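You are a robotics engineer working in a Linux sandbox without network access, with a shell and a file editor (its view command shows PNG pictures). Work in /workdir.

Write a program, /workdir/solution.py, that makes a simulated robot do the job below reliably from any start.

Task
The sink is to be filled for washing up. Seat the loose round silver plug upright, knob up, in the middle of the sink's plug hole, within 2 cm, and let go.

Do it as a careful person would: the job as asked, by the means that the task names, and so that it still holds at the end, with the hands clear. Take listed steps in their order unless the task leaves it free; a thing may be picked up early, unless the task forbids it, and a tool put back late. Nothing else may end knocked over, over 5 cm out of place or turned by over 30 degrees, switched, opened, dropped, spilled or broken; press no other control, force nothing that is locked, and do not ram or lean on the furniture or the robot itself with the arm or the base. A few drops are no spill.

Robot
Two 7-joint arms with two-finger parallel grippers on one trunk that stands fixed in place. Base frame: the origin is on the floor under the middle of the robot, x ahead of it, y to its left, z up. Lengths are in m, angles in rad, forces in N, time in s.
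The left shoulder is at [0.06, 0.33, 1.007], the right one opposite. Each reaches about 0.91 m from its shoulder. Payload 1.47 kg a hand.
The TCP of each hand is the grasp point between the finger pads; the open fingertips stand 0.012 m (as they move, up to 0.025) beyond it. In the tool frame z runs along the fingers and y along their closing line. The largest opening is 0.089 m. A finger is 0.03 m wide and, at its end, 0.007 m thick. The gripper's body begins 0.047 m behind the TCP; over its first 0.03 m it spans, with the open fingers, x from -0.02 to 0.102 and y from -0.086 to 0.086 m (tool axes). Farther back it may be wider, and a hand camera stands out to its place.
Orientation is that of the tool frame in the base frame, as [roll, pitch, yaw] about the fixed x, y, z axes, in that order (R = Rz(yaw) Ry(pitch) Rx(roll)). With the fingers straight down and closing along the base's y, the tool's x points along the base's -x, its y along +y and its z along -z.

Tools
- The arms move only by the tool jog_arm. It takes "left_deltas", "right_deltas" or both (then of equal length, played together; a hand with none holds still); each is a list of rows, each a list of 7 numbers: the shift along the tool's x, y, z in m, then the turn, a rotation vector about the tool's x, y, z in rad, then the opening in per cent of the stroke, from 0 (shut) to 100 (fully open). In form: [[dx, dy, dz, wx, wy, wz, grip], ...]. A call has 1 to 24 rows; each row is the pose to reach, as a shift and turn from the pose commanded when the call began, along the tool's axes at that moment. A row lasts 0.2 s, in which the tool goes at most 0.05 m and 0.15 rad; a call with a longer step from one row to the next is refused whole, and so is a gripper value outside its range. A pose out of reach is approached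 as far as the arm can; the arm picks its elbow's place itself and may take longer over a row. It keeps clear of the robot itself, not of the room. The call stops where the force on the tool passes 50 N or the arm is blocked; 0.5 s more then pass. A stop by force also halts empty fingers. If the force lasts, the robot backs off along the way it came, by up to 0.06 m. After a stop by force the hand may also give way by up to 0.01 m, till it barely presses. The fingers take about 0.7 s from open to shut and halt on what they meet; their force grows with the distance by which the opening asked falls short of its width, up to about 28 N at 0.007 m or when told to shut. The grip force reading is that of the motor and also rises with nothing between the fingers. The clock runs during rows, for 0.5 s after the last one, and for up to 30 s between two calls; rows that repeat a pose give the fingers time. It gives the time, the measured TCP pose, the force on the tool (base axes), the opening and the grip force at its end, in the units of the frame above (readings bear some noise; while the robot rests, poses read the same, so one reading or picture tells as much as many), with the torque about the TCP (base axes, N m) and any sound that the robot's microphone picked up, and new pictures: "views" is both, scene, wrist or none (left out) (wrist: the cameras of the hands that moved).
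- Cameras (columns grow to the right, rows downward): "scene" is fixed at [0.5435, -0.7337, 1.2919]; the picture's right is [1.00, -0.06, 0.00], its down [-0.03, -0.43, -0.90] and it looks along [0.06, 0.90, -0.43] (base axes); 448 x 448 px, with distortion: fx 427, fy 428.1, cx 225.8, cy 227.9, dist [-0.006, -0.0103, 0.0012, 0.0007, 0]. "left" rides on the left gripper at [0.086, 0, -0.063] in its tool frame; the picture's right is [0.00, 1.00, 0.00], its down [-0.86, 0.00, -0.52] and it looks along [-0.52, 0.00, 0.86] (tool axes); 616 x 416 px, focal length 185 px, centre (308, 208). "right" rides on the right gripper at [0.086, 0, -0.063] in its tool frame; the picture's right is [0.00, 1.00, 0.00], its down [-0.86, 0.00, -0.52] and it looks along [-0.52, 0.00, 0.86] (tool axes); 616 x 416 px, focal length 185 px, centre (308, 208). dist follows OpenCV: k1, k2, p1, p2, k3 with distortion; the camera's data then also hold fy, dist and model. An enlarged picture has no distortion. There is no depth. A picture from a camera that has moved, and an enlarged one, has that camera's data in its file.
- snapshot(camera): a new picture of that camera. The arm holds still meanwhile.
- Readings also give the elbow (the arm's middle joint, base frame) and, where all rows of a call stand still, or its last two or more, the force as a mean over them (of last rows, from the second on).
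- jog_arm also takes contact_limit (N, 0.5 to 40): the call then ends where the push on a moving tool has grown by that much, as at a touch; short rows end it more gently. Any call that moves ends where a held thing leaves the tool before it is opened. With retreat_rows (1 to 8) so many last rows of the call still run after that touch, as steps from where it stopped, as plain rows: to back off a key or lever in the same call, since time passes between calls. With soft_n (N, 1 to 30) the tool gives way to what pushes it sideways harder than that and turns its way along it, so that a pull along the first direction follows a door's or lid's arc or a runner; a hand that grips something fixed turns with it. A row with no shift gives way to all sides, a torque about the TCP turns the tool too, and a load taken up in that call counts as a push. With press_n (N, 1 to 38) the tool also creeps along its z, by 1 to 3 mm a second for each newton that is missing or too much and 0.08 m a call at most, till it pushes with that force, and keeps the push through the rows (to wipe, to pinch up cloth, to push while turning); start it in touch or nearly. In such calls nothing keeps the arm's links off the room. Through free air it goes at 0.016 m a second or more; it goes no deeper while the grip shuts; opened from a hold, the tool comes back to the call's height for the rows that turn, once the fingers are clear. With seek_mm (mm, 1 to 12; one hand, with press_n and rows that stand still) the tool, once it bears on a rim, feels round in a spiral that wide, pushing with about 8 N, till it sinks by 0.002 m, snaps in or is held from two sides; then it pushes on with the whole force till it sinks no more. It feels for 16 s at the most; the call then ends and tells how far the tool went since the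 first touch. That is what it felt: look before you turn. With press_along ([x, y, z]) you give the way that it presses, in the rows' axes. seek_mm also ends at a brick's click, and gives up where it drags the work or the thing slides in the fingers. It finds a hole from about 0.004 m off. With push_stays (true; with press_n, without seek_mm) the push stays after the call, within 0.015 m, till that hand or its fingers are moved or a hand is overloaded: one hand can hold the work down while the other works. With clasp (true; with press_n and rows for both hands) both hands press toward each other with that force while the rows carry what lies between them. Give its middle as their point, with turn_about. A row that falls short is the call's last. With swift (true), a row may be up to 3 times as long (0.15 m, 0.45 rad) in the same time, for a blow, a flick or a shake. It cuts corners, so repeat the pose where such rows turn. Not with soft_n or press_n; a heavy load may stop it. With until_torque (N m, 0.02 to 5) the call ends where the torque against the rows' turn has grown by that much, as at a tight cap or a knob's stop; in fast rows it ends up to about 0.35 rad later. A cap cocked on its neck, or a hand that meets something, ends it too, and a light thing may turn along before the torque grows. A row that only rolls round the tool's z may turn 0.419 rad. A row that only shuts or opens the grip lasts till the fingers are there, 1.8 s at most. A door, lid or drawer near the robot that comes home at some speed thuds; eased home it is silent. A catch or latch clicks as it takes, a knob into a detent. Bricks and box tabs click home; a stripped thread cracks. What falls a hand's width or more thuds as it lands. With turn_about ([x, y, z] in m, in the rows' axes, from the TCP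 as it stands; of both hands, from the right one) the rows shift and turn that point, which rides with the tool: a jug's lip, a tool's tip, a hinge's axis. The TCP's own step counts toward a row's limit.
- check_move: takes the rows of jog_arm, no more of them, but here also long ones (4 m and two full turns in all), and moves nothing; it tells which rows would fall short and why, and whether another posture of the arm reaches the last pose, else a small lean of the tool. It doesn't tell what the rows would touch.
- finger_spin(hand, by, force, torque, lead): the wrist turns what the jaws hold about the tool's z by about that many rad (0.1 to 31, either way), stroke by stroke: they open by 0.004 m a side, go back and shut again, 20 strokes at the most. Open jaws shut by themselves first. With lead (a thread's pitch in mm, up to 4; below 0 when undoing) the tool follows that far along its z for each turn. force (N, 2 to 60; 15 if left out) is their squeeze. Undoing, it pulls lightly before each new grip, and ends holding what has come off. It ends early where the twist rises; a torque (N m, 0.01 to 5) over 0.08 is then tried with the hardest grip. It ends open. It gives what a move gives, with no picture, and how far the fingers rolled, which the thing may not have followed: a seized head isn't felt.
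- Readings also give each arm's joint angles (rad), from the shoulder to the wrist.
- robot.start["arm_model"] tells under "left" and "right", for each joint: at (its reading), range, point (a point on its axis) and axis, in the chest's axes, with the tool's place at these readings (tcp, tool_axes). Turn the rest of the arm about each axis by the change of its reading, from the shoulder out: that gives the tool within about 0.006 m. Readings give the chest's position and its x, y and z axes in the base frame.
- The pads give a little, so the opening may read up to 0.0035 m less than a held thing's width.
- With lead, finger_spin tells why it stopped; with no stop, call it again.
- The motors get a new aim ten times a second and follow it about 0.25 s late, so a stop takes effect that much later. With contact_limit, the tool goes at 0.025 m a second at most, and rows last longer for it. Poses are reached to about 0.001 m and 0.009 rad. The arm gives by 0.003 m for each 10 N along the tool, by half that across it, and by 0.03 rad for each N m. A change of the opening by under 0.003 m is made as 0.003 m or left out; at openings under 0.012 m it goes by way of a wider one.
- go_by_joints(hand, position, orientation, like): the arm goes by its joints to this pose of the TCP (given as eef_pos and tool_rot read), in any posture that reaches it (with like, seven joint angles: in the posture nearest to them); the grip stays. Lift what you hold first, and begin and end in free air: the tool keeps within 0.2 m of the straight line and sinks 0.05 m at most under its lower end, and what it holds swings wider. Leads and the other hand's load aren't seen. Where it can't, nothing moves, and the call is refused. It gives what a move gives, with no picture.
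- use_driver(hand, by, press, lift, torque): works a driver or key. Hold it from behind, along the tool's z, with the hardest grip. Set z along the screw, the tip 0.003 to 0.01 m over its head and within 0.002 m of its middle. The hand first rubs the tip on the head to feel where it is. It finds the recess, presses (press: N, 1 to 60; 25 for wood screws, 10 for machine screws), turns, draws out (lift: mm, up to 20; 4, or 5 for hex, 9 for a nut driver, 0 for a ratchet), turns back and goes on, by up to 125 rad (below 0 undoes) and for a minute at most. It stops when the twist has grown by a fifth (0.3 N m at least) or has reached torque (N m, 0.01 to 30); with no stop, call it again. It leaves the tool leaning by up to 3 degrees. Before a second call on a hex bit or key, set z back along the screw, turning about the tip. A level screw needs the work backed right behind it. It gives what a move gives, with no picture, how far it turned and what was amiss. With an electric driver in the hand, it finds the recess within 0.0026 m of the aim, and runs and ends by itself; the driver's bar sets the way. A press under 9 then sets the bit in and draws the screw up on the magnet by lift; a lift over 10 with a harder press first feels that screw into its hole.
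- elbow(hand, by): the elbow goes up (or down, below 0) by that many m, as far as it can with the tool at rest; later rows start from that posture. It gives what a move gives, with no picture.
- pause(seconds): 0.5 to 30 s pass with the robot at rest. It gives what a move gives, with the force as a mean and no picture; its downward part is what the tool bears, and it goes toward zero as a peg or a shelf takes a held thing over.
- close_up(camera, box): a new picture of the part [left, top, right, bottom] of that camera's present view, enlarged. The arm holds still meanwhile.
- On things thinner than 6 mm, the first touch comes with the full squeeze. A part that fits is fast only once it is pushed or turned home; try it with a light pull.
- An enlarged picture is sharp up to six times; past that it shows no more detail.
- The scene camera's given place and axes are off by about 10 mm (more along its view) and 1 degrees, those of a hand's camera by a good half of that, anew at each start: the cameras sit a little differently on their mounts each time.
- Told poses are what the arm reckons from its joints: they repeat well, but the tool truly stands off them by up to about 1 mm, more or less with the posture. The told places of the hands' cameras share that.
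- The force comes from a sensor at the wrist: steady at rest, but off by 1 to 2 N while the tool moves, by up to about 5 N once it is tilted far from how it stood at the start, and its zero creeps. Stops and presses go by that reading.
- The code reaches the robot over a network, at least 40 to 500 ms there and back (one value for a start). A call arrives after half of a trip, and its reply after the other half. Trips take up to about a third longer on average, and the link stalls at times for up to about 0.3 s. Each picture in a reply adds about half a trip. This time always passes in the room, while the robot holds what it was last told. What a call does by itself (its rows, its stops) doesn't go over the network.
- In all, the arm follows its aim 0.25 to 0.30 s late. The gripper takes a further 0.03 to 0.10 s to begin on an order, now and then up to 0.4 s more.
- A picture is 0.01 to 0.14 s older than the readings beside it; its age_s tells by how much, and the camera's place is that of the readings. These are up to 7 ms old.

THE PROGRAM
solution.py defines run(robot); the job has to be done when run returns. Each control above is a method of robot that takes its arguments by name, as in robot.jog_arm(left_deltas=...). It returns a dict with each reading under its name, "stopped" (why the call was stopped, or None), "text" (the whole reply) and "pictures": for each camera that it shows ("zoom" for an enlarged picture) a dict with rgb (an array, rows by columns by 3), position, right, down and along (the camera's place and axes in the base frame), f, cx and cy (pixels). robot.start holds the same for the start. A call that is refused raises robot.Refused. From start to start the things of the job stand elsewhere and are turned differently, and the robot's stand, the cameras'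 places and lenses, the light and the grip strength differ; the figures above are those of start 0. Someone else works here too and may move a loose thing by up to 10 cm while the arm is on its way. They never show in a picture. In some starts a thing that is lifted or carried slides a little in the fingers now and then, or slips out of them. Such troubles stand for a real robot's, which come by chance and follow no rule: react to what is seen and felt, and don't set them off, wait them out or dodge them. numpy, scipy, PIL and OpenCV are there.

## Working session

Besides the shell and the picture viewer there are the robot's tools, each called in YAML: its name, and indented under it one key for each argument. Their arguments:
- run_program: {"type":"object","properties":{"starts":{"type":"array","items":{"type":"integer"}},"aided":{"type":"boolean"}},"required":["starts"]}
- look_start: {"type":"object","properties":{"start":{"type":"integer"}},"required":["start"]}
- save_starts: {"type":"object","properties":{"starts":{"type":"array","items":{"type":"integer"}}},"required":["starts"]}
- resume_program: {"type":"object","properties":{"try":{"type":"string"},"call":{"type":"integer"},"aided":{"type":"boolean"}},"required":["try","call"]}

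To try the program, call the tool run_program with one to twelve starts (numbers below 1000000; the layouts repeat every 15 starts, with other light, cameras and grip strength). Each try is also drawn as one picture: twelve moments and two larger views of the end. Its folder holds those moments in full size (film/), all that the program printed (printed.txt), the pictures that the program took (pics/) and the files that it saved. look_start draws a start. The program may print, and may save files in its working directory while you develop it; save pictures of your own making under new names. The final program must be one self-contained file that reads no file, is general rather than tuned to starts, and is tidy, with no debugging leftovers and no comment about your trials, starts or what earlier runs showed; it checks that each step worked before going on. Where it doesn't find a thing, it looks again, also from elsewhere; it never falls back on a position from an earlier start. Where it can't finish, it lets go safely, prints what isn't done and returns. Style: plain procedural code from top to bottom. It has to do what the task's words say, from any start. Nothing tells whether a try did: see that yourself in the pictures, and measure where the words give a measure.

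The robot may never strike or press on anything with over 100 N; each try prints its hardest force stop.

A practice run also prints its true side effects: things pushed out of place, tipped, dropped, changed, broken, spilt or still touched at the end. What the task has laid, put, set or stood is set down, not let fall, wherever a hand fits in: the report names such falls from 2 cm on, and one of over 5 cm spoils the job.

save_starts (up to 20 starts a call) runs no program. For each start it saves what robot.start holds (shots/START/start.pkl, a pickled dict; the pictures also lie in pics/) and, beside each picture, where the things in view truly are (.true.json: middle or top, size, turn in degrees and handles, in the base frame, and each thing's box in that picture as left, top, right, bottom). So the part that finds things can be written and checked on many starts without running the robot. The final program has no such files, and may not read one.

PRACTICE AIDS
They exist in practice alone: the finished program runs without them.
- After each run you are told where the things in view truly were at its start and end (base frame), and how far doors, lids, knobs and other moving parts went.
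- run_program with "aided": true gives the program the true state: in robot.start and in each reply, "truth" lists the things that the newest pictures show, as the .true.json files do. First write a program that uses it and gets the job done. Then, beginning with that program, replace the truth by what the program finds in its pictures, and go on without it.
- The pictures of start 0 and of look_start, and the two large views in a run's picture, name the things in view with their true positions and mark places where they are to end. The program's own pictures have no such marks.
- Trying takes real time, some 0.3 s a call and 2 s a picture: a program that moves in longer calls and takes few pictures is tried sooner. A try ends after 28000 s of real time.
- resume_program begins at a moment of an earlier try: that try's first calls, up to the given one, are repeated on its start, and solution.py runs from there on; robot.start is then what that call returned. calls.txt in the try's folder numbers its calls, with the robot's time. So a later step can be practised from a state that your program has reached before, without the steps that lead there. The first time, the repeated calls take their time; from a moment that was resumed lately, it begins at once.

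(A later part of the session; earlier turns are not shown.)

```bash
cd /workdir && ls && wc -l core.py core_v1.py *_tail.py && cat core.py
```

```text
aided.py
ba.py
core.py
core_v1.py
dev_tail.py
dims.py
drop_tail.py
exp1.py
exp2.py
exp3.py
exp4.py
exp5.py
exp_head.py
fk.py
kin.py
log_tail.py
mont.py
obs.pkl
off.py
off2.py
off3.py
off4.py
ov.py
pics
plan.py
prof.py
runs
sheet.py
sheet_left.png
sheet_right.png
sheet_scene.png
shots
show.py
slide.py
solution.py
start0
t1.py
t2.py
t3.py
truth_tail.py
tumble_tail.py
v.png
vis.py
  593 core.py
  455 core_v1.py
   39 dev_tail.py
    9 drop_tail.py
   28 log_tail.py
   14 truth_tail.py
   23 tumble_tail.py
 1161 total
"""Seat the loose sink plug in the plug hole, knob up, with the right hand.

The hand is turned so that its camera rides on the far side and looks down.
Plug and plug hole are both found as stacks of level circles of known size.
The hand leans outward just enough to reach the bottom of the sink; it takes
the knob with that same lean, so that the plug arrives level.
"""
from types import SimpleNamespace

import cv2
import numpy as np
from scipy.ndimage import map_coordinates
from scipy.optimize import least_squares
from scipy.spatial.transform import Rotation

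# Circles as (radius, height): over the hole's middle, and over the knob's middle.
HOLE = ((0.0457, 0.0), (0.0308, 0.0), (0.0205, 0.0005))
PLUG = ((0.0337, -0.0175), (0.0270, -0.0145), (0.0090, 0.003))
KNOB_WIDTH = 0.0205
KNOB_HEIGHT = 0.0235            # knob's middle over what the plug stands on
DISC_WIDTH = 0.068
DISC_TO_KNOB = 0.0175
TIPPED = np.radians(41)         # slope of a plug that rests on its knob and its rim
ROLLS_UPRIGHT = np.radians(84)  # set on its rim with less tilt, the plug can be rolled upright
SINK_DEPTH = 0.175
SINK_FLOOR = np.array([[-0.193, -0.205], [0.133, 0.205]])      # corners, from the hole
WALL_SLOPE = 0.1
SEATED_WITHIN = 0.008           # farther off than this, the plug is set again
ALLOWED_OFFSET = 0.02

GRIP_POINT = np.array([-0.005, 0.0, 0.018])     # the knob's place in the tool frame
RIM_DEPTH = 0.008               # the disc is held this much deeper in the fingers
STROKE = 0.089
# One half of the shut hand as balls (x, y, z, radius) in the tool frame.
FINGER_BALLS = np.array([[0.011, 0.003, 0.012, 0.004], [-0.011, 0.003, 0.012, 0.004], [0.0, 0.024, -0.052, 0.02]])
HAND_BALLS = np.array([[0.086, 0.005, -0.063, 0.02], [-0.04, 0.0, -0.088, 0.027], [0.0, 0.015, -0.10, 0.038],
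                       [0.0, 0.01, -0.145, 0.04], [0.0, 0.005, -0.19, 0.04]])
ARM_RADIUS = 0.04
FOREARM_ASIDE = 0.055           # the forearm meets the wrist from the right
SHUT, AROUND_KNOB, HALF_OPEN, OPEN = 0, 40, 75, 95
REACH_MARGIN = 0.009            # keeps the elbow slightly bent
MAX_LEAN = np.radians(55)
MAX_LEAN_IN_SINK = np.radians(29)   # with more, the forearm comes down on the rim
TOUCH_N = 3
ATTEMPTS = 8

# Places in free air from which to look over the work area.
LOOKOUTS = ((0.62, -0.05, 1.10), (0.60, 0.06, 1.08), (0.70, -0.25, 1.08), (0.50, -0.15, 1.14))
HOLE_HEIGHTS = np.arange(0.66, 0.86, 0.015)
# The knob's heights over the hole: on the sink's floor, or on the worktop.
KNOB_LEVELS = KNOB_HEIGHT + np.r_[0.0, 0.008, SINK_DEPTH + np.array([-0.014, -0.006, 0.002])]
# Views of the hole that calibrate the camera: offset from the hole, heading, lean.
CALIBRATION_VIEWS = (((-0.11, 0.05, 0.26), -0.8, 0.35), ((-0.13, 0.0, 0.26), 0.1, 0.9),
                     ((-0.14, 0.0, 0.25), 0.1, 0.1), ((-0.10, -0.03, 0.26), 1.0, 0.4))

UP = np.array([0.0, 0.0, 1.0])
ANGLES = np.linspace(0, 2 * np.pi, 72, endpoint=False)
CIRCLE = np.stack([np.cos(ANGLES), np.sin(ANGLES), np.zeros_like(ANGLES)], axis=1)
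# Hand axes to choose from in tight places: any heading the wrist allows, tilted either way.
TILTS = np.radians(np.arange(-40, 41, 4))
POSTURES = Rotation.from_euler("xyz", np.stack(np.meshgrid(TILTS, TILTS, np.arange(-2.3, 2.7, 0.15)), axis=-1)
                               .reshape(-1, 3)).as_matrix() @ np.diag([1.0, -1.0, -1.0])


class CannotFinish(Exception):
    """The job cannot go on; the message tells why."""


# ---------------------------------------------------------------- moving

def unit(vectors):
    return vectors / np.linalg.norm(vectors, axis=-1, keepdims=True)


def tool_pose(bot, hand="right"):
    """Measured place of the grip point, and the tool's axes as columns."""
    axes = Rotation.from_euler("xyz", bot.now[hand + "_tool_rot"]).as_matrix()
    return np.array(bot.now[hand + "_eef_pos"]) + axes @ GRIP_POINT, axes


def hand_axes(heading, lean):
    """Fingers down, camera toward the heading, fingertips swung that way by the lean."""
    return Rotation.from_euler("yz", [-lean, heading]).as_matrix() @ np.diag([1.0, -1.0, -1.0])


def facing(bot, point, lean):
    """Hand axes that lean from the shoulder toward the point."""
    way = point - bot.shoulder
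    return hand_axes(np.arctan2(way[1], way[0]), lean)


def wrist_place(bot, point, axes):
    """Where the wrist joint is for these hand axes: behind the hand, offset toward the shoulder."""
    fingers = axes[..., 2]
    behind = point - axes @ GRIP_POINT - bot.hand_length * fingers
    return behind + bot.wrist_offset * unit(np.cross(fingers, np.cross(bot.shoulder - behind, fingers)))


def reaches(bot, point, axes):
    stretch = np.linalg.norm(wrist_place(bot, point, axes) - bot.shoulder, axis=-1)
    return stretch < bot.arm_length - REACH_MARGIN


def lean_to_reach(bot, point):
    """The least lean with which the grip point gets to the point, or infinity."""
    for lean in np.arange(np.radians(10), MAX_LEAN, np.radians(0.5)):
        if reaches(bot, point, facing(bot, point, lean)):
            return lean
    return np.inf


def room_in_sink(bot, hole, point, axes, grip):
    """How far hand, wrist and forearm, taken as balls, keep from the sink; negative if out of reach."""
    balls = np.r_[HAND_BALLS, FINGER_BALLS + [0, STROKE * grip / 200, 0, 0]]
    balls = np.r_[balls, balls * [1, -1, 1, 1]]
    hand = point + (balls[:, :3] - GRIP_POINT) @ np.swapaxes(axes, -1, -2)
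    wrist = wrist_place(bot, point, axes)
    inward = unit(bot.shoulder - wrist)
    forearm = wrist + FOREARM_ASIDE * unit(np.cross(inward, axes[..., 2]))
    places = np.concatenate([hand, np.stack([wrist, forearm, forearm + 0.06 * inward], axis=-2)], axis=-2) - hole
    flat, height = places[..., :2], places[..., 2]
    from_wall = np.minimum(flat - SINK_FLOOR[0], SINK_FLOOR[1] - flat).min(axis=-1) + WALL_SLOPE * height
    from_floor = height + 0.02 * (np.r_[balls[:, 2], -1, -1, -1] > 0)
    gaps = np.minimum(np.hypot(from_wall.clip(0), (height - SINK_DEPTH).clip(0)), from_floor)
    room = (gaps - np.r_[balls[:, 3], [ARM_RADIUS] * 3]).min(axis=-1)
    return np.where(reaches(bot, point, axes), room, -1.0)


def move(bot, point, axes, grip, step=0.04, hand="right", **options):
    """Take the grip point straight to the point; False if the move was stopped."""
    for _ in range(6):
        here, start = tool_pose(bot, hand)
        shift = start.T @ (point - axes @ GRIP_POINT - here) + GRIP_POINT
        turn = Rotation.from_matrix(start.T @ axes).as_rotvec()
        count = int(max(np.linalg.norm(shift) / step, np.linalg.norm(turn) / 0.13)) + 1
        rows = [[*(shift * k / count).tolist(), *(turn * k / count).tolist(), grip]
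                for k in range(1, min(count, 24) + 1)]
        bot.now = bot.robot.jog_arm(**{hand + "_deltas": rows}, **options)
        if bot.now["stopped"]:
            return False
        if count <= 24:
            return True
    return False


def arrive(bot, point, axes, grip, within, **options):
    """Move, and correct once if need be; True if the grip point got that near."""
    for _ in range(2):
        if not move(bot, point, axes, grip, **options):
            return False
        if np.linalg.norm(tool_pose(bot)[0] - point) < within:
            return True
    return False


def set_grip(bot, grip):
    bot.now = bot.robot.jog_arm(right_deltas=[[0, 0, 0, 0, 0, 0, grip]] * 2)


def holds(bot, width):
    return abs(bot.now["right_width"] - width) < 0.004 and bot.now["right_grip_force"] > 5


def lower_to_touch(bot, lowest, grip, step):
    """Go straight down in short rows; True if something was felt above that height."""
    here, axes = tool_pose(bot)
    return not move(bot, np.r_[here[:2], lowest], axes, grip, step, contact_limit=TOUCH_N)


# ---------------------------------------------------------------- seeing

def camera_axes(pic):
    return np.column_stack([pic["right"], pic["down"], pic["along"]])


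def with_true_mount(pic, mount):
    """The picture with its camera shifted and turned by the mount's error."""
    told = camera_axes(pic)
    right, down, along = (told @ Rotation.from_rotvec(mount[3:]).as_matrix()).T
    return dict(pic, position=pic["position"] + told @ mount[:3], right=right, down=down, along=along)


def project(pic, points):
    """Pixels of points, as column + 1j * row."""
    local = (points - pic["position"]) @ camera_axes(pic)
    middle = complex(pic["cx"] - 0.5, pic["cy"] - 0.5)
    return middle + pic["f"] * (local[..., 0] + 1j * local[..., 1]) / local[..., 2]


def unproject(pic, column, row, depth):
    local = [(column + 0.5 - pic["cx"]) / pic["f"], (row + 0.5 - pic["cy"]) / pic["f"], 1.0]
    return pic["position"] + depth * (camera_axes(pic) @ local)


def edge_field(pic):
    """Edge directions as complex numbers of doubled angle, so that neither the sign nor the
    strength of an edge matters: polished steel shows whatever it mirrors."""
    shade = cv2.GaussianBlur(np.log(pic["rgb"].astype(np.float32).mean(axis=2) + 20), (0, 0), 1.0)
    down, right = np.gradient(shade)
    slope = right + 1j * down
    return slope ** 2 / (np.abs(slope) ** 2 + 0.02 ** 2)


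def circle_scores(pic, field, shape, places):
    """For each circle of the shape at each place: the share of it that runs along edges."""
    scores = []
    for radius, height in shape:
        pixels = project(pic, places[:, None] + radius * CIRCLE + height * UP)
        tangent = np.roll(pixels, 1, axis=1) - np.roll(pixels, -1, axis=1)
        edges = map_coordinates(field, [pixels.imag, pixels.real], order=1)
        scores.append(-(edges * np.conj(tangent / np.abs(tangent)) ** 2).real.mean(axis=1))
    return np.array(scores)


def fit_shape(pic, shape, guess, aside, above):
    """Where the shape fits best, at most about so far aside of and above or below the guess:
    the place, and the scores of its circles."""
    field = edge_field(pic)
    sight = guess - pic["position"]
    pixels_per_m = pic["f"] / (sight @ pic["along"])
    directions = np.array([pic["right"], pic["down"], sight / 0.06])
    best, step, reach = guess, 0.002, int(np.ceil(aside / 0.002))
    while step > 0.0001:
        grid = np.mgrid[-reach:reach + 1, -reach:reach + 1, -5:6].reshape(3, -1).T
        places = best + step * grid @ directions
        places = places[np.abs(places[:, 2] - guess[2]) <= above]
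        sigma = max(0.6, 0.45 * step * pixels_per_m)
        soft = cv2.GaussianBlur(field.real, (0, 0), sigma) + 1j * cv2.GaussianBlur(field.imag, (0, 0), sigma)
        scores = circle_scores(pic, soft, shape, places)
        winner = scores.mean(axis=0).argmax()
        best, step, reach = places[winner], step / 2.5, 4
    return best, scores[:, winner]


def candidates(pic, shape, heights):
    """The likeliest places of the shape at these heights, in a picture taken straight down."""
    field = edge_field(pic)
    peaks = []
    for depth in pic["position"][2] - heights:
        if depth < 0.1:
            continue
        radii = [pic["f"] * radius / (depth - height) for radius, height in shape[:2]]
        span = np.arange(-int(radii[0]) - 3, int(radii[0]) + 4)
        offset = span[None, :] + 1j * span[:, None]
        bands = [np.exp(-(np.abs(offset) - radius) ** 2) for radius in radii]
        kernel = sum(band / band.sum() for band in bands) * np.exp(2j * np.angle(offset))
        match = cv2.filter2D(field.real, -1, kernel.real) + cv2.filter2D(field.imag, -1, kernel.imag)
        for _ in range(5):
            row, column = np.unravel_index(match.argmax(), match.shape)
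            place = unproject(pic, column, row, depth - shape[0][1]) - shape[0][1] * UP
            score = match[row, column] + circle_scores(pic, field, shape[2:], place[None]).item()
            peaks.append((score, complex(column, row), place))
            cv2.circle(match, (int(column), int(row)), int(radii[0]), 0, -1)
    chosen = []
    for _, pixel, place in sorted(peaks, key=lambda peak: -peak[0]):
        apart = 0.5 * shape[0][0] * pic["f"] / (pic["position"][2] - place[2])
        if all(abs(pixel - other) > apart or abs(place[2] - spot[2]) > 0.1 for other, spot in chosen):
            chosen.append((pixel, place))
    return [place for _, place in chosen[:6]]


def measure(bot, shape, guess, aside, above):
    """Fit the shape in an enlarged picture round the guess: (place, picture), or None."""
    view = with_true_mount(bot.now["pictures"]["right"], bot.mount)
    rows, columns = view["rgb"].shape[:2]
    depth = (guess - view["position"]) @ view["along"]
    if depth < 0.05:
        return None
    middle = project(view, guess)
    if not (0 < middle.real < columns and 0 < middle.imag < rows):
        return None
    half_high = int(np.clip(view["f"] * (shape[0][0] + aside + 0.012) / depth, rows / 12, rows / 2))
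    half_wide = half_high * columns // rows
    column = int(np.clip(middle.real, half_wide, columns - half_wide))
    row = int(np.clip(middle.imag, half_high, rows - half_high))
    box = [column - half_wide, row - half_high, column + half_wide, row + half_high]
    pic = with_true_mount(bot.robot.close_up(camera="right", box=box)["pictures"]["zoom"], bot.mount)
    place, scores = fit_shape(pic, shape, guess, aside, above)
    return (place, pic) if scores.min() > 0.3 and scores.mean() > 0.45 else None


def search(bot, shape, heights, above, lookouts):
    """Look straight down from one lookout after another: (place, picture), or None."""
    for lookout in np.array(lookouts):
        if not move(bot, lookout, facing(bot, lookout, bot.look_down_lean), OPEN, views="wrist"):
            raise CannotFinish("the arm was stopped on its way to look")
        for guess in candidates(with_true_mount(bot.now["pictures"]["right"], bot.mount), shape, heights):
            found = measure(bot, shape, guess, 0.008, above)
            if found:
                return found
    return None


# ---------------------------------------------------------------- the steps

def describe(robot):
    """The program's state, with the right arm's dimensions."""
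    model = robot.start["arm_model"]["right"]
    shoulder, elbow, wrist = (np.array(model["point"][joint]) for joint in (1, 3, 5))
    bot = SimpleNamespace(robot=robot, now=robot.start, mount=np.zeros(6))
    bot.shoulder = robot.start["chest position"] + shoulder @ np.array(robot.start["chest axes"])
    bot.arm_length = np.linalg.norm(elbow - shoulder) + np.linalg.norm(wrist - elbow)
    back = np.array(model["tool_axes"]) @ (wrist - model["tcp"])
    bot.wrist_offset, bot.hand_length = np.hypot(back[0], back[1]), -back[2]
    bot.look_down_lean = np.arccos(robot.start["pictures"]["right"]["along"] @ tool_pose(bot)[1][:, 2])
    return bot


def make_ready(bot):
    """Park the left hand aside, and start the right one's half turn the way its wrist allows."""
    left, axes = tool_pose(bot, "left")
    if left[1] < 0.4 and not move(bot, np.array([0.35, 0.42, left[2]]), axes, OPEN, hand="left"):
        raise CannotFinish("the left hand could not be moved aside")
    right, axes = tool_pose(bot)
    heading = np.arctan2(axes[1, 0], axes[0, 0])
    heading += np.clip(bot.now["right_joint angles"][6], -np.pi / 2, np.pi / 2)
    if not move(bot, np.array([0.45, right[1], 1.13]), hand_axes(heading, 0.0), OPEN):
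        raise CannotFinish("the right hand could not be turned")


def fit_mount(sightings):
    """The camera mount's error and the hole's place that agree best with all sightings."""
    def misfit(unknowns):
        mount, hole = unknowns[:6], unknowns[6:]
        errors = [mount[:3] / 0.007, mount[3:] / 0.01]
        for place, pic in sightings:
            seen = (place - pic["position"]) @ camera_axes(pic)
            camera = with_true_mount(pic, mount)
            miss = (hole - camera["position"]) @ camera_axes(camera) - seen
            sight = seen / np.linalg.norm(seen)
            in_depth = (miss @ sight) * sight
            errors.append((miss - in_depth) / 0.0007 + in_depth / 0.002)
        return np.concatenate(errors)

    fit = least_squares(misfit, np.r_[np.zeros(6), sightings[0][0]], x_scale=0.01, loss="soft_l1", f_scale=2)
    return fit.x[:6], fit.x[6:], np.median(np.abs(fit.fun[6:]))


def find_hole(bot):
    """Find the plug hole and, by viewing it with the hand turned various ways, calibrate the camera."""
    for first in range(len(LOOKOUTS)):
        found = search(bot, HOLE, HOLE_HEIGHTS, 0.09, LOOKOUTS[first:first + 1])
        if not found:
            continue
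        sightings = [found]
        for offset, heading, lean in CALIBRATION_VIEWS:
            if not move(bot, found[0] + offset, hand_axes(heading, lean), OPEN, views="wrist"):
                raise CannotFinish("the arm was stopped over the sink")
            sighting = measure(bot, HOLE, found[0], 0.028, 0.04)
            if sighting:
                sightings.append(sighting)
        mount, hole, misfit = fit_mount(sightings)
        if len(sightings) >= 4 and misfit < 1.5:
            bot.mount = mount
            return hole
    raise CannotFinish("the plug hole was not found")


def in_sink(point, hole):
    return point[2] < hole[2] + SINK_DEPTH


def sink_entry(bot, hole):
    """The point over the sink through which the hand goes in and out."""
    return hole + 0.05 * unit((bot.shoulder - hole) * [1, 1, 0]) + (SINK_DEPTH + 0.06) * UP


def withdraw(bot, hole):
    """Raise the empty hand off its work and out of the sink."""
    here, axes = tool_pose(bot)
    clear = move(bot, here + 0.05 * UP, axes, AROUND_KNOB, 0.015)
    if clear and in_sink(here, hole):
        clear = move(bot, sink_entry(bot, hole), axes, HALF_OPEN, 0.03)
    if not clear:
        raise CannotFinish("the hand was stopped as it drew back")


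def find_plug(bot, hole, expect_in_sink):
    """The knob's place, looked for first from where it is expected to show best."""
    over_sink = sink_entry(bot, hole) + 0.02 * UP
    sink_views = [over_sink, over_sink + [-0.04, 0.07, 0.0], over_sink + [-0.04, -0.07, 0.0]]
    lookouts = [*sink_views, *LOOKOUTS] if expect_in_sink else [*LOOKOUTS, *sink_views]
    found = search(bot, PLUG, hole[2] + KNOB_LEVELS, 0.02, lookouts)
    if not found:
        raise CannotFinish("the plug was not found standing knob up")
    return found[0]


def carrying_lean(bot, knob, hole):
    """The lean that reaches both the knob and the hole, or None if the sink leaves no room for it."""
    lean = max(lean_to_reach(bot, hole + KNOB_HEIGHT * UP), lean_to_reach(bot, knob + 0.025 * UP))
    if not in_sink(knob, hole):
        if lean > MAX_LEAN:
            raise CannotFinish("the plug or its hole is out of reach")
    elif lean > MAX_LEAN_IN_SINK or room_in_sink(bot, hole, knob, facing(bot, knob, lean), HALF_OPEN) < 0.01:
        return None
    return lean


def aim_at_knob(bot, knob, lean, hole):
    """Bring the open fingers over the knob, measuring it anew at each stage.
    Gives the knob's place, or None if the plug is no longer there."""
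    axes = facing(bot, knob, lean)
    if in_sink(knob, hole) and not move(bot, sink_entry(bot, hole), axes, HALF_OPEN):
        return None
    for stand_off in (0.07, 0.0):
        over = knob + 0.025 * UP + stand_off * (0.5 * UP - 0.5 * axes[:, 2])
        feel = {"contact_limit": 8} if in_sink(knob, hole) else {}
        if not move(bot, over, axes, HALF_OPEN, 0.03, views="wrist", **feel):
            return None
        found = measure(bot, PLUG, knob, 0.012, 0.015)
        if not found:
            return None
        knob = found[0]
    return knob


def grip_knob(bot, knob, axes):
    """Lower the fingertips onto the disc, either side of the knob, and shut them."""
    if not arrive(bot, knob + 0.004 * UP, axes, AROUND_KNOB, 0.002, step=0.006):
        return False
    if not lower_to_touch(bot, knob[2] - 0.014, AROUND_KNOB, 0.001):
        return False
    set_grip(bot, SHUT)
    if holds(bot, KNOB_WIDTH):
        return True
    set_grip(bot, AROUND_KNOB)
    return False


def carry(bot, knob, lean, hole):
    """Take the held plug to just over the hole; False if it was lost on the way."""
    over_hole = hole + (KNOB_HEIGHT + 0.025) * UP
    taking, placing = facing(bot, knob, lean), facing(bot, hole, min(lean, MAX_LEAN_IN_SINK))
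    if in_sink(knob, hole):
        legs = [(np.r_[knob[:2], over_hole[2]], taking, 0.01)]
    else:
        entry = sink_entry(bot, hole)
        legs = [(np.r_[knob[:2], max(entry[2], knob[2] + 0.03)], taking, 0.012), (entry, placing, 0.035)]
    for point, axes, step in legs + [(over_hole, placing, 0.03)]:
        unhindered = move(bot, point, axes, SHUT, step)
        if not holds(bot, KNOB_WIDTH):
            return False
        if not unhindered:
            raise CannotFinish("the arm was stopped while it carried the plug")
    arrive(bot, over_hole - 0.006 * UP, placing, SHUT, 0.002)
    return holds(bot, KNOB_WIDTH)


def set_down(bot, lowest):
    """Lower the held plug until it bears on something, then let go."""
    if not lower_to_touch(bot, lowest, SHUT, 0.0015) and holds(bot, KNOB_WIDTH):
        raise CannotFinish("no surface was felt under the plug")
    set_grip(bot, AROUND_KNOB)


def open_floor(bot, hole):
    """The point over the floor with room and reach all round, and the hand's axes there."""
    point = hole + [-0.075, -0.04, 0.08]
    return point, facing(bot, point, lean_to_reach(bot, point + 0.03 * UP))


def usable_postures(bot, hole, point, grip):
    """The postures that clear the sink all the way from the open floor to the point, and for
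    each a mark that favours room and an upright hand."""
    start, axes = open_floor(bot, hole)
    turns = Rotation.from_matrix(axes.T @ POSTURES).as_rotvec()
    room = np.min([room_in_sink(bot, hole, start + share * (point - start),
                                axes @ Rotation.from_rotvec(share * turns).as_matrix(), grip)
                   for share in (0.25, 0.5, 0.75, 1.0)], axis=0)
    ease = 25 * np.minimum(room, 0.015) - 0.15 * POSTURES[:, 2, 2] - 0.02 * np.linalg.norm(turns, axis=1)
    return POSTURES[room > 0.002], ease[room > 0.002]


def plan_shift(bot, hole, held, axis, grip):
    """Hand axes to take the plug with, and to set it down with on the open floor: near enough
    to upright to settle that way, or else tipped sideways, from where the next shift rights it."""
    spot = np.r_[open_floor(bot, hole)[0][:2], hole[2] + KNOB_HEIGHT]
    takings, taking_ease = usable_postures(bot, hole, held, grip)
    placings, placing_ease = usable_postures(bot, hole, spot, grip)
    askew = np.abs(takings[:, :, 1] @ axis)
    takings, taking_ease = takings[askew < 0.3], (taking_ease - 0.5 * askew)[askew < 0.3]
    if not len(takings) or not len(placings):
        raise CannotFinish("the plug lies where the hand cannot get at it")
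    for goal in (UP, np.array([0.0, np.sin(TIPPED), -np.cos(TIPPED)])):
        miss = np.arccos(((axis @ takings) @ (goal @ placings).T).clip(-1, 1))
        score = taking_ease[:, None] + placing_ease - miss
        take, place = np.unravel_index(score.argmax(), score.shape)
        if miss[take, place] < ROLLS_UPRIGHT:
            break
    return takings[take], placings[place]


def grip_rim(bot, disc, axes):
    """Lower the fingers either side of the overturned plug's disc, and shut them."""
    if not move(bot, disc + RIM_DEPTH * axes[:, 2], axes, OPEN, 0.005, contact_limit=TOUCH_N):
        return False
    set_grip(bot, SHUT)
    return holds(bot, DISC_WIDTH)


def shift_to_open_floor(bot, hole, knob, axis):
    """Move a plug that is overturned or near a wall to the open floor; False if that went wrong."""
    if axis[2] > 0:
        take, held, grip, width = grip_knob, knob, AROUND_KNOB, KNOB_WIDTH
    else:
        take, held, grip, width = grip_rim, knob - DISC_TO_KNOB * axis, OPEN, DISC_WIDTH
    taking, placing = plan_shift(bot, hole, held, axis, grip)
    turned = placing @ taking.T @ axis
    on_edge = 0 < turned[2] < 0.9
    roll = -0.03 * unit(turned * [1, 1, 0]) if on_edge else np.zeros(3)
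    middle, level = open_floor(bot, hole)
    over = held + 0.05 * UP
    going = (move(bot, middle, level, grip, 0.03)
             and move(bot, over, taking, grip, 0.02, contact_limit=8)
             and take(bot, held, taking))
    for point, axes in ((over, taking), (middle, level), (middle - roll - 0.02 * UP, placing)):
        going = going and move(bot, point, axes, SHUT, 0.02) and holds(bot, width)
    if going:
        lower_to_touch(bot, hole[2] + 0.004, SHUT, 0.0025)
    if going and on_edge:
        move(bot, tool_pose(bot)[0] + roll - 0.01 * UP, placing, SHUT, 0.003, contact_limit=25)
    set_grip(bot, grip)
    here, axes = tool_pose(bot)
    move(bot, np.r_[here[:2], middle[2]], axes, grip, 0.015)
    move(bot, middle, level, grip, 0.02)
    return going


def offset_from_seat(knob, hole):
    """How far the plug stands from the hole's middle; infinity if it is not down at the hole's level."""
    if abs(knob[2] - hole[2] - KNOB_HEIGHT) > 0.012:
        return np.inf
    return np.linalg.norm((knob - hole)[:2])


def bring_to_hole(bot, knob, lean, hole):
    """Take the upright plug by its knob and set it on the hole."""
    knob = aim_at_knob(bot, knob, lean, hole)
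    if knob is None:
        print("The plug is not where it was seen, or the way to it is blocked; looking again.")
    elif not grip_knob(bot, knob, facing(bot, knob, lean)):
        print("The fingers missed the knob; looking again.")
    elif not carry(bot, knob, lean, hole):
        print("The plug slipped from the fingers; looking again.")
    else:
        set_down(bot, hole[2] + KNOB_HEIGHT - 0.012)


def seat_plug(bot, hole):
    """Fetch and set the plug until it is seen in its seat; gives its distance from the middle."""
    expect_in_sink = False
    for attempt in range(ATTEMPTS + 1):
        knob, axis = find_plug(bot, hole, expect_in_sink)
        offset = offset_from_seat(knob, hole) if axis[2] > 0 else np.inf
        if offset < SEATED_WITHIN or attempt == ATTEMPTS:
            return offset
        lean = carrying_lean(bot, knob, hole) if axis[2] > 0 else None
        if lean:
            bring_to_hole(bot, knob, lean, hole)
        elif not shift_to_open_floor(bot, hole, knob, axis):
            print("The plug could not be shifted in the sink; looking again.")
        expect_in_sink = in_sink(tool_pose(bot)[0], hole)
        withdraw(bot, hole)


def let_go_safely(bot, hole):
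    """Set down the plug if it is still held, and raise the hand if it is down at the work."""
    if holds(bot, KNOB_WIDTH):
        lower_to_touch(bot, hole[2], SHUT, 0.004)
        set_grip(bot, AROUND_KNOB)
    if tool_pose(bot)[0][2] < sink_entry(bot, hole)[2]:
        withdraw(bot, hole)


def run(robot):
    bot = describe(robot)
    hole = None
    try:
        make_ready(bot)
        hole = find_hole(bot)
        offset = seat_plug(bot, hole)
        if offset < ALLOWED_OFFSET:
            print(f"Done: the plug stands knob up, {offset * 1000:.0f} mm from the middle of the plug hole.")
        else:
            print("Not done: the plug is not in the plug hole after several attempts.")
    except (CannotFinish, robot.Refused) as trouble:
        print(f"Not done: the plug is not seated, because {trouble}.")
        try:
            if hole is not None:
                let_go_safely(bot, hole)
        except (CannotFinish, robot.Refused) as further:
            print(f"The hand is not clear: {further}.")
```

```bash
cd /workdir && for f in log_tail.py tumble_tail.py truth_tail.py exp_head.py; do echo "=== $f"; cat $f; done; ls runs
```

```text
=== log_tail.py


_TXT=open('log.txt','w')
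class _Spy:
    def __init__(s,r): s.r=r;s.start=r.start;s.Refused=r.Refused
    def __getattr__(s,n):
        def f(**k):
            o=getattr(s.r,n)(**k)
            if 'right_eef_pos' in o:
                ex=[l for l in o['text'].split('\n') if not l.startswith(('left_','right_','chest','t:','right joints','left joints'))]
                print(n,len(k.get('right_deltas',[])),o['t'],o['right_eef_pos'],o['right_tool_rot'],'F',o['right_ft_force'],'w',o['right_width'],o['right_grip_force'],o['right_joint angles'],ex,file=_TXT,flush=True)
                ex=[l for l in ex if 'out of reach' in l or 'heard' in l or ('stopped' in l and ('as was asked' not in l or k.get('contact_limit')!=3))]
                if ex: print('[NOTE',o['t'],str(ex)[:130],end='] ')
            return o
        return f
def _wrap(name,show):
    g=globals()[name]
    def f(*a,**k):
        o=g(*a,**k);show(a,o);return o
    globals()[name]=f
def _ang(R): return np.degrees([np.arctan2(R[1,0],R[0,0]),np.arcsin(R[2,0]),np.arcsin(R[2,1])]).round()
_wrap('fit_shape',lambda a,o:print('  fit',o[0].round(4),o[-1].round(2),file=_TXT,flush=True))
_wrap('plan_shift',lambda a,o:print('plan',_ang(o[0]),_ang(o[1]),'to %.0f'%np.degrees(np.arccos((o[1]@o[0].T@a[3])[2])),end='; '))
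_wrap('shift_to_open_floor',lambda a,o:print('shift',o,end='; '))
_wrap('grip_knob',lambda a,o:print('grip',o,'dz %.1f'%((tool_pose(a[0])[0][2]-a[1][2])*1000),end='; '))
_wrap('carry',lambda a,o:print('carry',o,a[0].now['t'],'' if o else tool_pose(a[0])[0].round(3),end='; '))
_run=run
def run(robot): _run(_Spy(robot))
=== tumble_tail.py


import pickle
_DATA=[];_n=[0];_carry=carry
def _truth(r):
    for t in r.get('truth',[]):
        if t['name']=='plug':
            c=np.array(t['centre']);k=np.array(t['handles'][0]);n=k-c;tl=np.radians(t['tilt'])
            h=n[:2]/max(np.linalg.norm(n[:2]),1e-9)
            return k,np.r_[h*np.sin(tl),np.cos(tl)]
def carry(bot,knob,lean,hole):
    if _n[0]: return _carry(bot,knob,lean,hole)
    p,R=tool_pose(bot);move(bot,p+0.07*UP,R,0,0.02)
    if not holds(bot,KNOB_WIDTH): return False
    _n[0]=1
    rng=np.random.default_rng(int(bot.robot.start['pictures']['right']['rgb'].sum()))
    q=hole+[rng.uniform(-0.15,-0.05),rng.uniform(-0.12,0.12),0.38]
    side=1 if q[1]>hole[1] else -1
    move(bot,q,R,0)
    move(bot,q,hand_axes(side*rng.uniform(0.3,1.4),rng.uniform(1.85,2.1)),0)
    set_grip(bot,60);bot.robot.pause(seconds=3)
    move(bot,q+0.02*UP,facing(bot,q,0.5),60)
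    return False
=== truth_tail.py
_find=find_plug
def find_plug(bot,hole,expect):
    o=sink_entry(bot,hole)+0.02*UP
    got=None
    for p in ([np.array(LOOKOUTS[0])] if not _n[0] else [o,o+[-0.04,0.07,0],o+[-0.04,-0.07,0]]):
        move(bot,p,facing(bot,p,bot.look_down_lean),OPEN,views='wrist')
        t=_truth(bot.now);got=t or got
        if t and _n[0]:
            view=with_true_mount(bot.now['pictures']['right'],bot.mount)
            m=project(view,t[0]);h=36;w=53;c=int(np.clip(m.real,w,616-w));r=int(np.clip(m.imag,h,416-h))
            z=with_true_mount(bot.robot.close_up(camera='right',box=[c-w,r-h,c+w,r+h])['pictures']['zoom'],bot.mount)
            _DATA.append((hole,t,view,z));pickle.dump(_DATA,open('data.pkl','wb'))
    print('PLUG',(got[0]-hole).round(3),'tilt %.0f az %.0f'%(np.degrees(np.arccos(got[1][2])),np.degrees(np.arctan2(got[1][1],got[1][0]))),end='; ')
    return got
=== exp_head.py

import pickle
_TXT=open('log.txt','w')
def note(bot,tag):
    o=bot.now
    ex=[l for l in o['text'].split('\n') if not l.startswith(('left_','right_','chest','t:','right joints','left joints'))]
    pl=[(t['centre'],t['tilt'],t['handles']) for t in o.get('truth',[]) if t['name']=='plug'] if o.get('pictures') else ''
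    print(tag,o['t'],tool_pose(bot)[0].round(4),o['right_tool_rot'],'F',o['right_ft_force'],'T',o['right_ft_torque'],'w',o['right_width'],o['right_grip_force'],'q',o['right_joint angles'],ex,pl,flush=True)
def devbot(robot):
    bot=SimpleNamespace(robot=robot,now=robot.start,mount=np.zeros(6))
    s=pickle.load(open('/workdir/shots/0/start.pkl','rb')) if False else None
    bot.shoulder=np.array([0.06,-0.33,1.007]);bot.arm_length=ARM;bot.wrist_from_grip=np.array(WFG);bot.look_down_lean=0.54
    return bot
def true_plug(bot):
    for t in bot.now['truth']:
        if t['name']=='plug':
            c=np.array(t['centre']);k=np.array(t['handles'][0]);return c,k,t['tilt']
ARM=0.6488946631518895
WFG=[-0.07098252022267884, 0.0, -0.26478938]
002_start9
003_start9
004_start1
004_start8
005_start0
005_start1
005_start2
005_start3
005_start4
005_start5
005_start6
005_start7
006_start5
007_start5
008_start10
008_start12
008_start8
008_start9
009_start11
009_start13
009_start14
009_start16
009_start17
009_start18
009_start20
009_start23
009_start24
009_start25
010_start13
010_start20
011_start26
011_start27
011_start28
011_start29
011_start30
011_start31
011_start32
011_start33
011_start34
011_start35
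011_start36
011_start38
012_start36
013_start0
013_start1
013_start10
013_start12
013_start2
013_start3
013_start4
013_start5
013_start6
013_start7
013_start8
013_start9
014_start36
015_start0
015_start1
015_start2
015_start4
015_start5
015_start8
016_start0
016_start6
017_start0
017_start1
017_start2
017_start20
017_start5
017_start8
```

```bash
cd /workdir && cat > d1.py <<'E'
import pickle,glob,numpy as np,cv2
import core
S=[]
for f in sorted(glob.glob('runs/*/data.pkl')):
    for i,(hole,(k,a),view,z) in enumerate(pickle.load(open(f,'rb'))):
        tilt=np.degrees(np.arccos(a[2]))
        S.append((f,i,tilt))
        print(f,i,'tilt %.0f'%tilt,(k-hole).round(3),a.round(2),z['rgb'].shape,round(z['f']))
E
python3 d1.py | awk '$4>20' | head -80; python3 d1.py | wc -l
```

```text
runs/015_start0/data.pkl 0 tilt 138 [-0.062 -0.016  0.009] [ 0.    0.67 -0.74] (416, 616, 3) 1070
runs/015_start0/data.pkl 1 tilt 138 [-0.062 -0.016  0.009] [ 0.    0.67 -0.74] (416, 616, 3) 1070
runs/015_start0/data.pkl 2 tilt 138 [-0.062 -0.016  0.009] [ 0.    0.67 -0.74] (416, 616, 3) 1070
45Traceback (most recent call last):
  File "/workdir/d1.py", line 5, in <module>
    for i,(hole,(k,a),view,z) in enumerate(pickle.load(open(f,'rb'))):
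          ^^^^^^^^^^^^^^^^^^^
ValueError: not enough values to unpack (expected 4, got 3)
Traceback (most recent call last):
  File "/workdir/d1.py", line 5, in <module>
    for i,(hole,(k,a),view,z) in enumerate(pickle.load(open(f,'rb'))):
          ^^^^^^^^^^^^^^^^^^^
ValueError: not enough values to unpack (expected 4, got 3)
```

```bash
cd /workdir && cat > d1.py <<'E'
import pickle,glob,numpy as np,cv2
import core
def samples():
    S=[]
    for f in sorted(glob.glob('runs/*/data.pkl')):
        for i,d in enumerate(pickle.load(open(f,'rb'))):
            if len(d)!=4: continue
            hole,(k,a),view,z=d
            S.append((f,i,np.degrees(np.arccos(a[2])),hole,k,a,view,z))
    return S
if __name__=='__main__':
  ims=[]
  for f,i,tilt,hole,k,a,view,z in samples():
    if tilt>20:
        print(f,i,'tilt %.0f'%tilt,(k-hole).round(3),a.round(2),z['rgb'].shape,round(z['f']))
        if i<3: ims.append(z['rgb'])
  ims+= [np.zeros_like(ims[0])]*(-len(ims)%3)
  cv2.imwrite('v.png',np.vstack([np.hstack(ims[j:j+3]) for j in range(0,len(ims),3)])[:,:,::-1])
E
python3 d1.py
```

```text
runs/015_start0/data.pkl 0 tilt 138 [-0.062 -0.016  0.009] [ 0.    0.67 -0.74] (416, 616, 3) 1070
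runs/015_start0/data.pkl 1 tilt 138 [-0.062 -0.016  0.009] [ 0.    0.67 -0.74] (416, 616, 3) 1070
runs/015_start0/data.pkl 2 tilt 138 [-0.062 -0.016  0.009] [ 0.    0.67 -0.74] (416, 616, 3) 1070
runs/017_start5/data.pkl 0 tilt 139 [-0.056  0.171  0.01 ] [-0.46 -0.46 -0.75] (416, 616, 3) 1070
runs/017_start5/data.pkl 1 tilt 139 [-0.056  0.171  0.01 ] [-0.46 -0.46 -0.75] (416, 616, 3) 1070
runs/017_start5/data.pkl 2 tilt 139 [-0.056  0.171  0.01 ] [-0.46 -0.46 -0.75] (416, 616, 3) 1070
runs/017_start8/data.pkl 0 tilt 139 [-0.086 -0.026  0.011] [ 0.41  0.51 -0.75] (416, 616, 3) 1070
runs/017_start8/data.pkl 1 tilt 139 [-0.086 -0.026  0.011] [ 0.41  0.51 -0.75] (416, 616, 3) 1070
runs/017_start8/data.pkl 2 tilt 139 [-0.086 -0.026  0.011] [ 0.41  0.51 -0.75] (416, 616, 3) 1070
runs/017_start8/data.pkl 3 tilt 139 [-0.086 -0.026  0.011] [ 0.41  0.51 -0.75] (416, 616, 3) 1070
runs/017_start8/data.pkl 4 tilt 139 [-0.086 -0.026  0.011] [ 0.41  0.51 -0.75] (416, 616, 3) 1070
runs/017_start8/data.pkl 5 tilt 139 [-0.086 -0.026  0.011] [ 0.41  0.51 -0.75] (416, 616, 3) 1070
runs/017_start8/data.pkl 6 tilt 139 [-0.086 -0.026  0.011] [ 0.41  0.51 -0.75] (416, 616, 3) 1070
runs/017_start8/data.pkl 7 tilt 139 [-0.086 -0.026  0.011] [ 0.41  0.51 -0.75] (416, 616, 3) 1070
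runs/017_start8/data.pkl 8 tilt 139 [-0.086 -0.026  0.011] [ 0.41  0.51 -0.75] (416, 616, 3) 1070
runs/017_start8/data.pkl 9 tilt 139 [-0.086 -0.026  0.011] [ 0.41  0.51 -0.75] (416, 616, 3) 1070
runs/017_start8/data.pkl 10 tilt 139 [-0.086 -0.026  0.011] [ 0.41  0.51 -0.75] (416, 616, 3) 1070
runs/017_start8/data.pkl 11 tilt 139 [-0.086 -0.026  0.011] [ 0.41  0.51 -0.75] (416, 616, 3) 1070
runs/017_start8/data.pkl 12 tilt 139 [-0.086 -0.026  0.011] [ 0.41  0.51 -0.75] (416, 616, 3) 1070
runs/017_start8/data.pkl 13 tilt 139 [-0.086 -0.026  0.011] [ 0.41  0.51 -0.75] (416, 616, 3) 1070
runs/017_start8/data.pkl 14 tilt 139 [-0.086 -0.026  0.011] [ 0.41  0.51 -0.75] (416, 616, 3) 1070
runs/017_start8/data.pkl 15 tilt 139 [-0.086 -0.026  0.011] [ 0.41  0.51 -0.75] (416, 616, 3) 1070
runs/017_start8/data.pkl 16 tilt 139 [-0.086 -0.026  0.011] [ 0.41  0.51 -0.75] (416, 616, 3) 1070
runs/017_start8/data.pkl 17 tilt 139 [-0.086 -0.026  0.011] [ 0.41  0.51 -0.75] (416, 616, 3) 1070
runs/017_start8/data.pkl 18 tilt 139 [-0.086 -0.026  0.011] [ 0.41  0.51 -0.75] (416, 616, 3) 1070
runs/017_start8/data.pkl 19 tilt 139 [-0.086 -0.026  0.011] [ 0.41  0.51 -0.75] (416, 616, 3) 1070
runs/017_start8/data.pkl 20 tilt 139 [-0.086 -0.026  0.011] [ 0.41  0.51 -0.75] (416, 616, 3) 1070
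runs/017_start8/data.pkl 21 tilt 139 [-0.086 -0.026  0.011] [ 0.41  0.51 -0.75] (416, 616, 3) 1070
runs/017_start8/data.pkl 22 tilt 139 [-0.086 -0.026  0.011] [ 0.41  0.51 -0.75] (416, 616, 3) 1070
runs/017_start8/data.pkl 23 tilt 139 [-0.086 -0.026  0.011] [ 0.41  0.51 -0.75] (416, 616, 3) 1070
```

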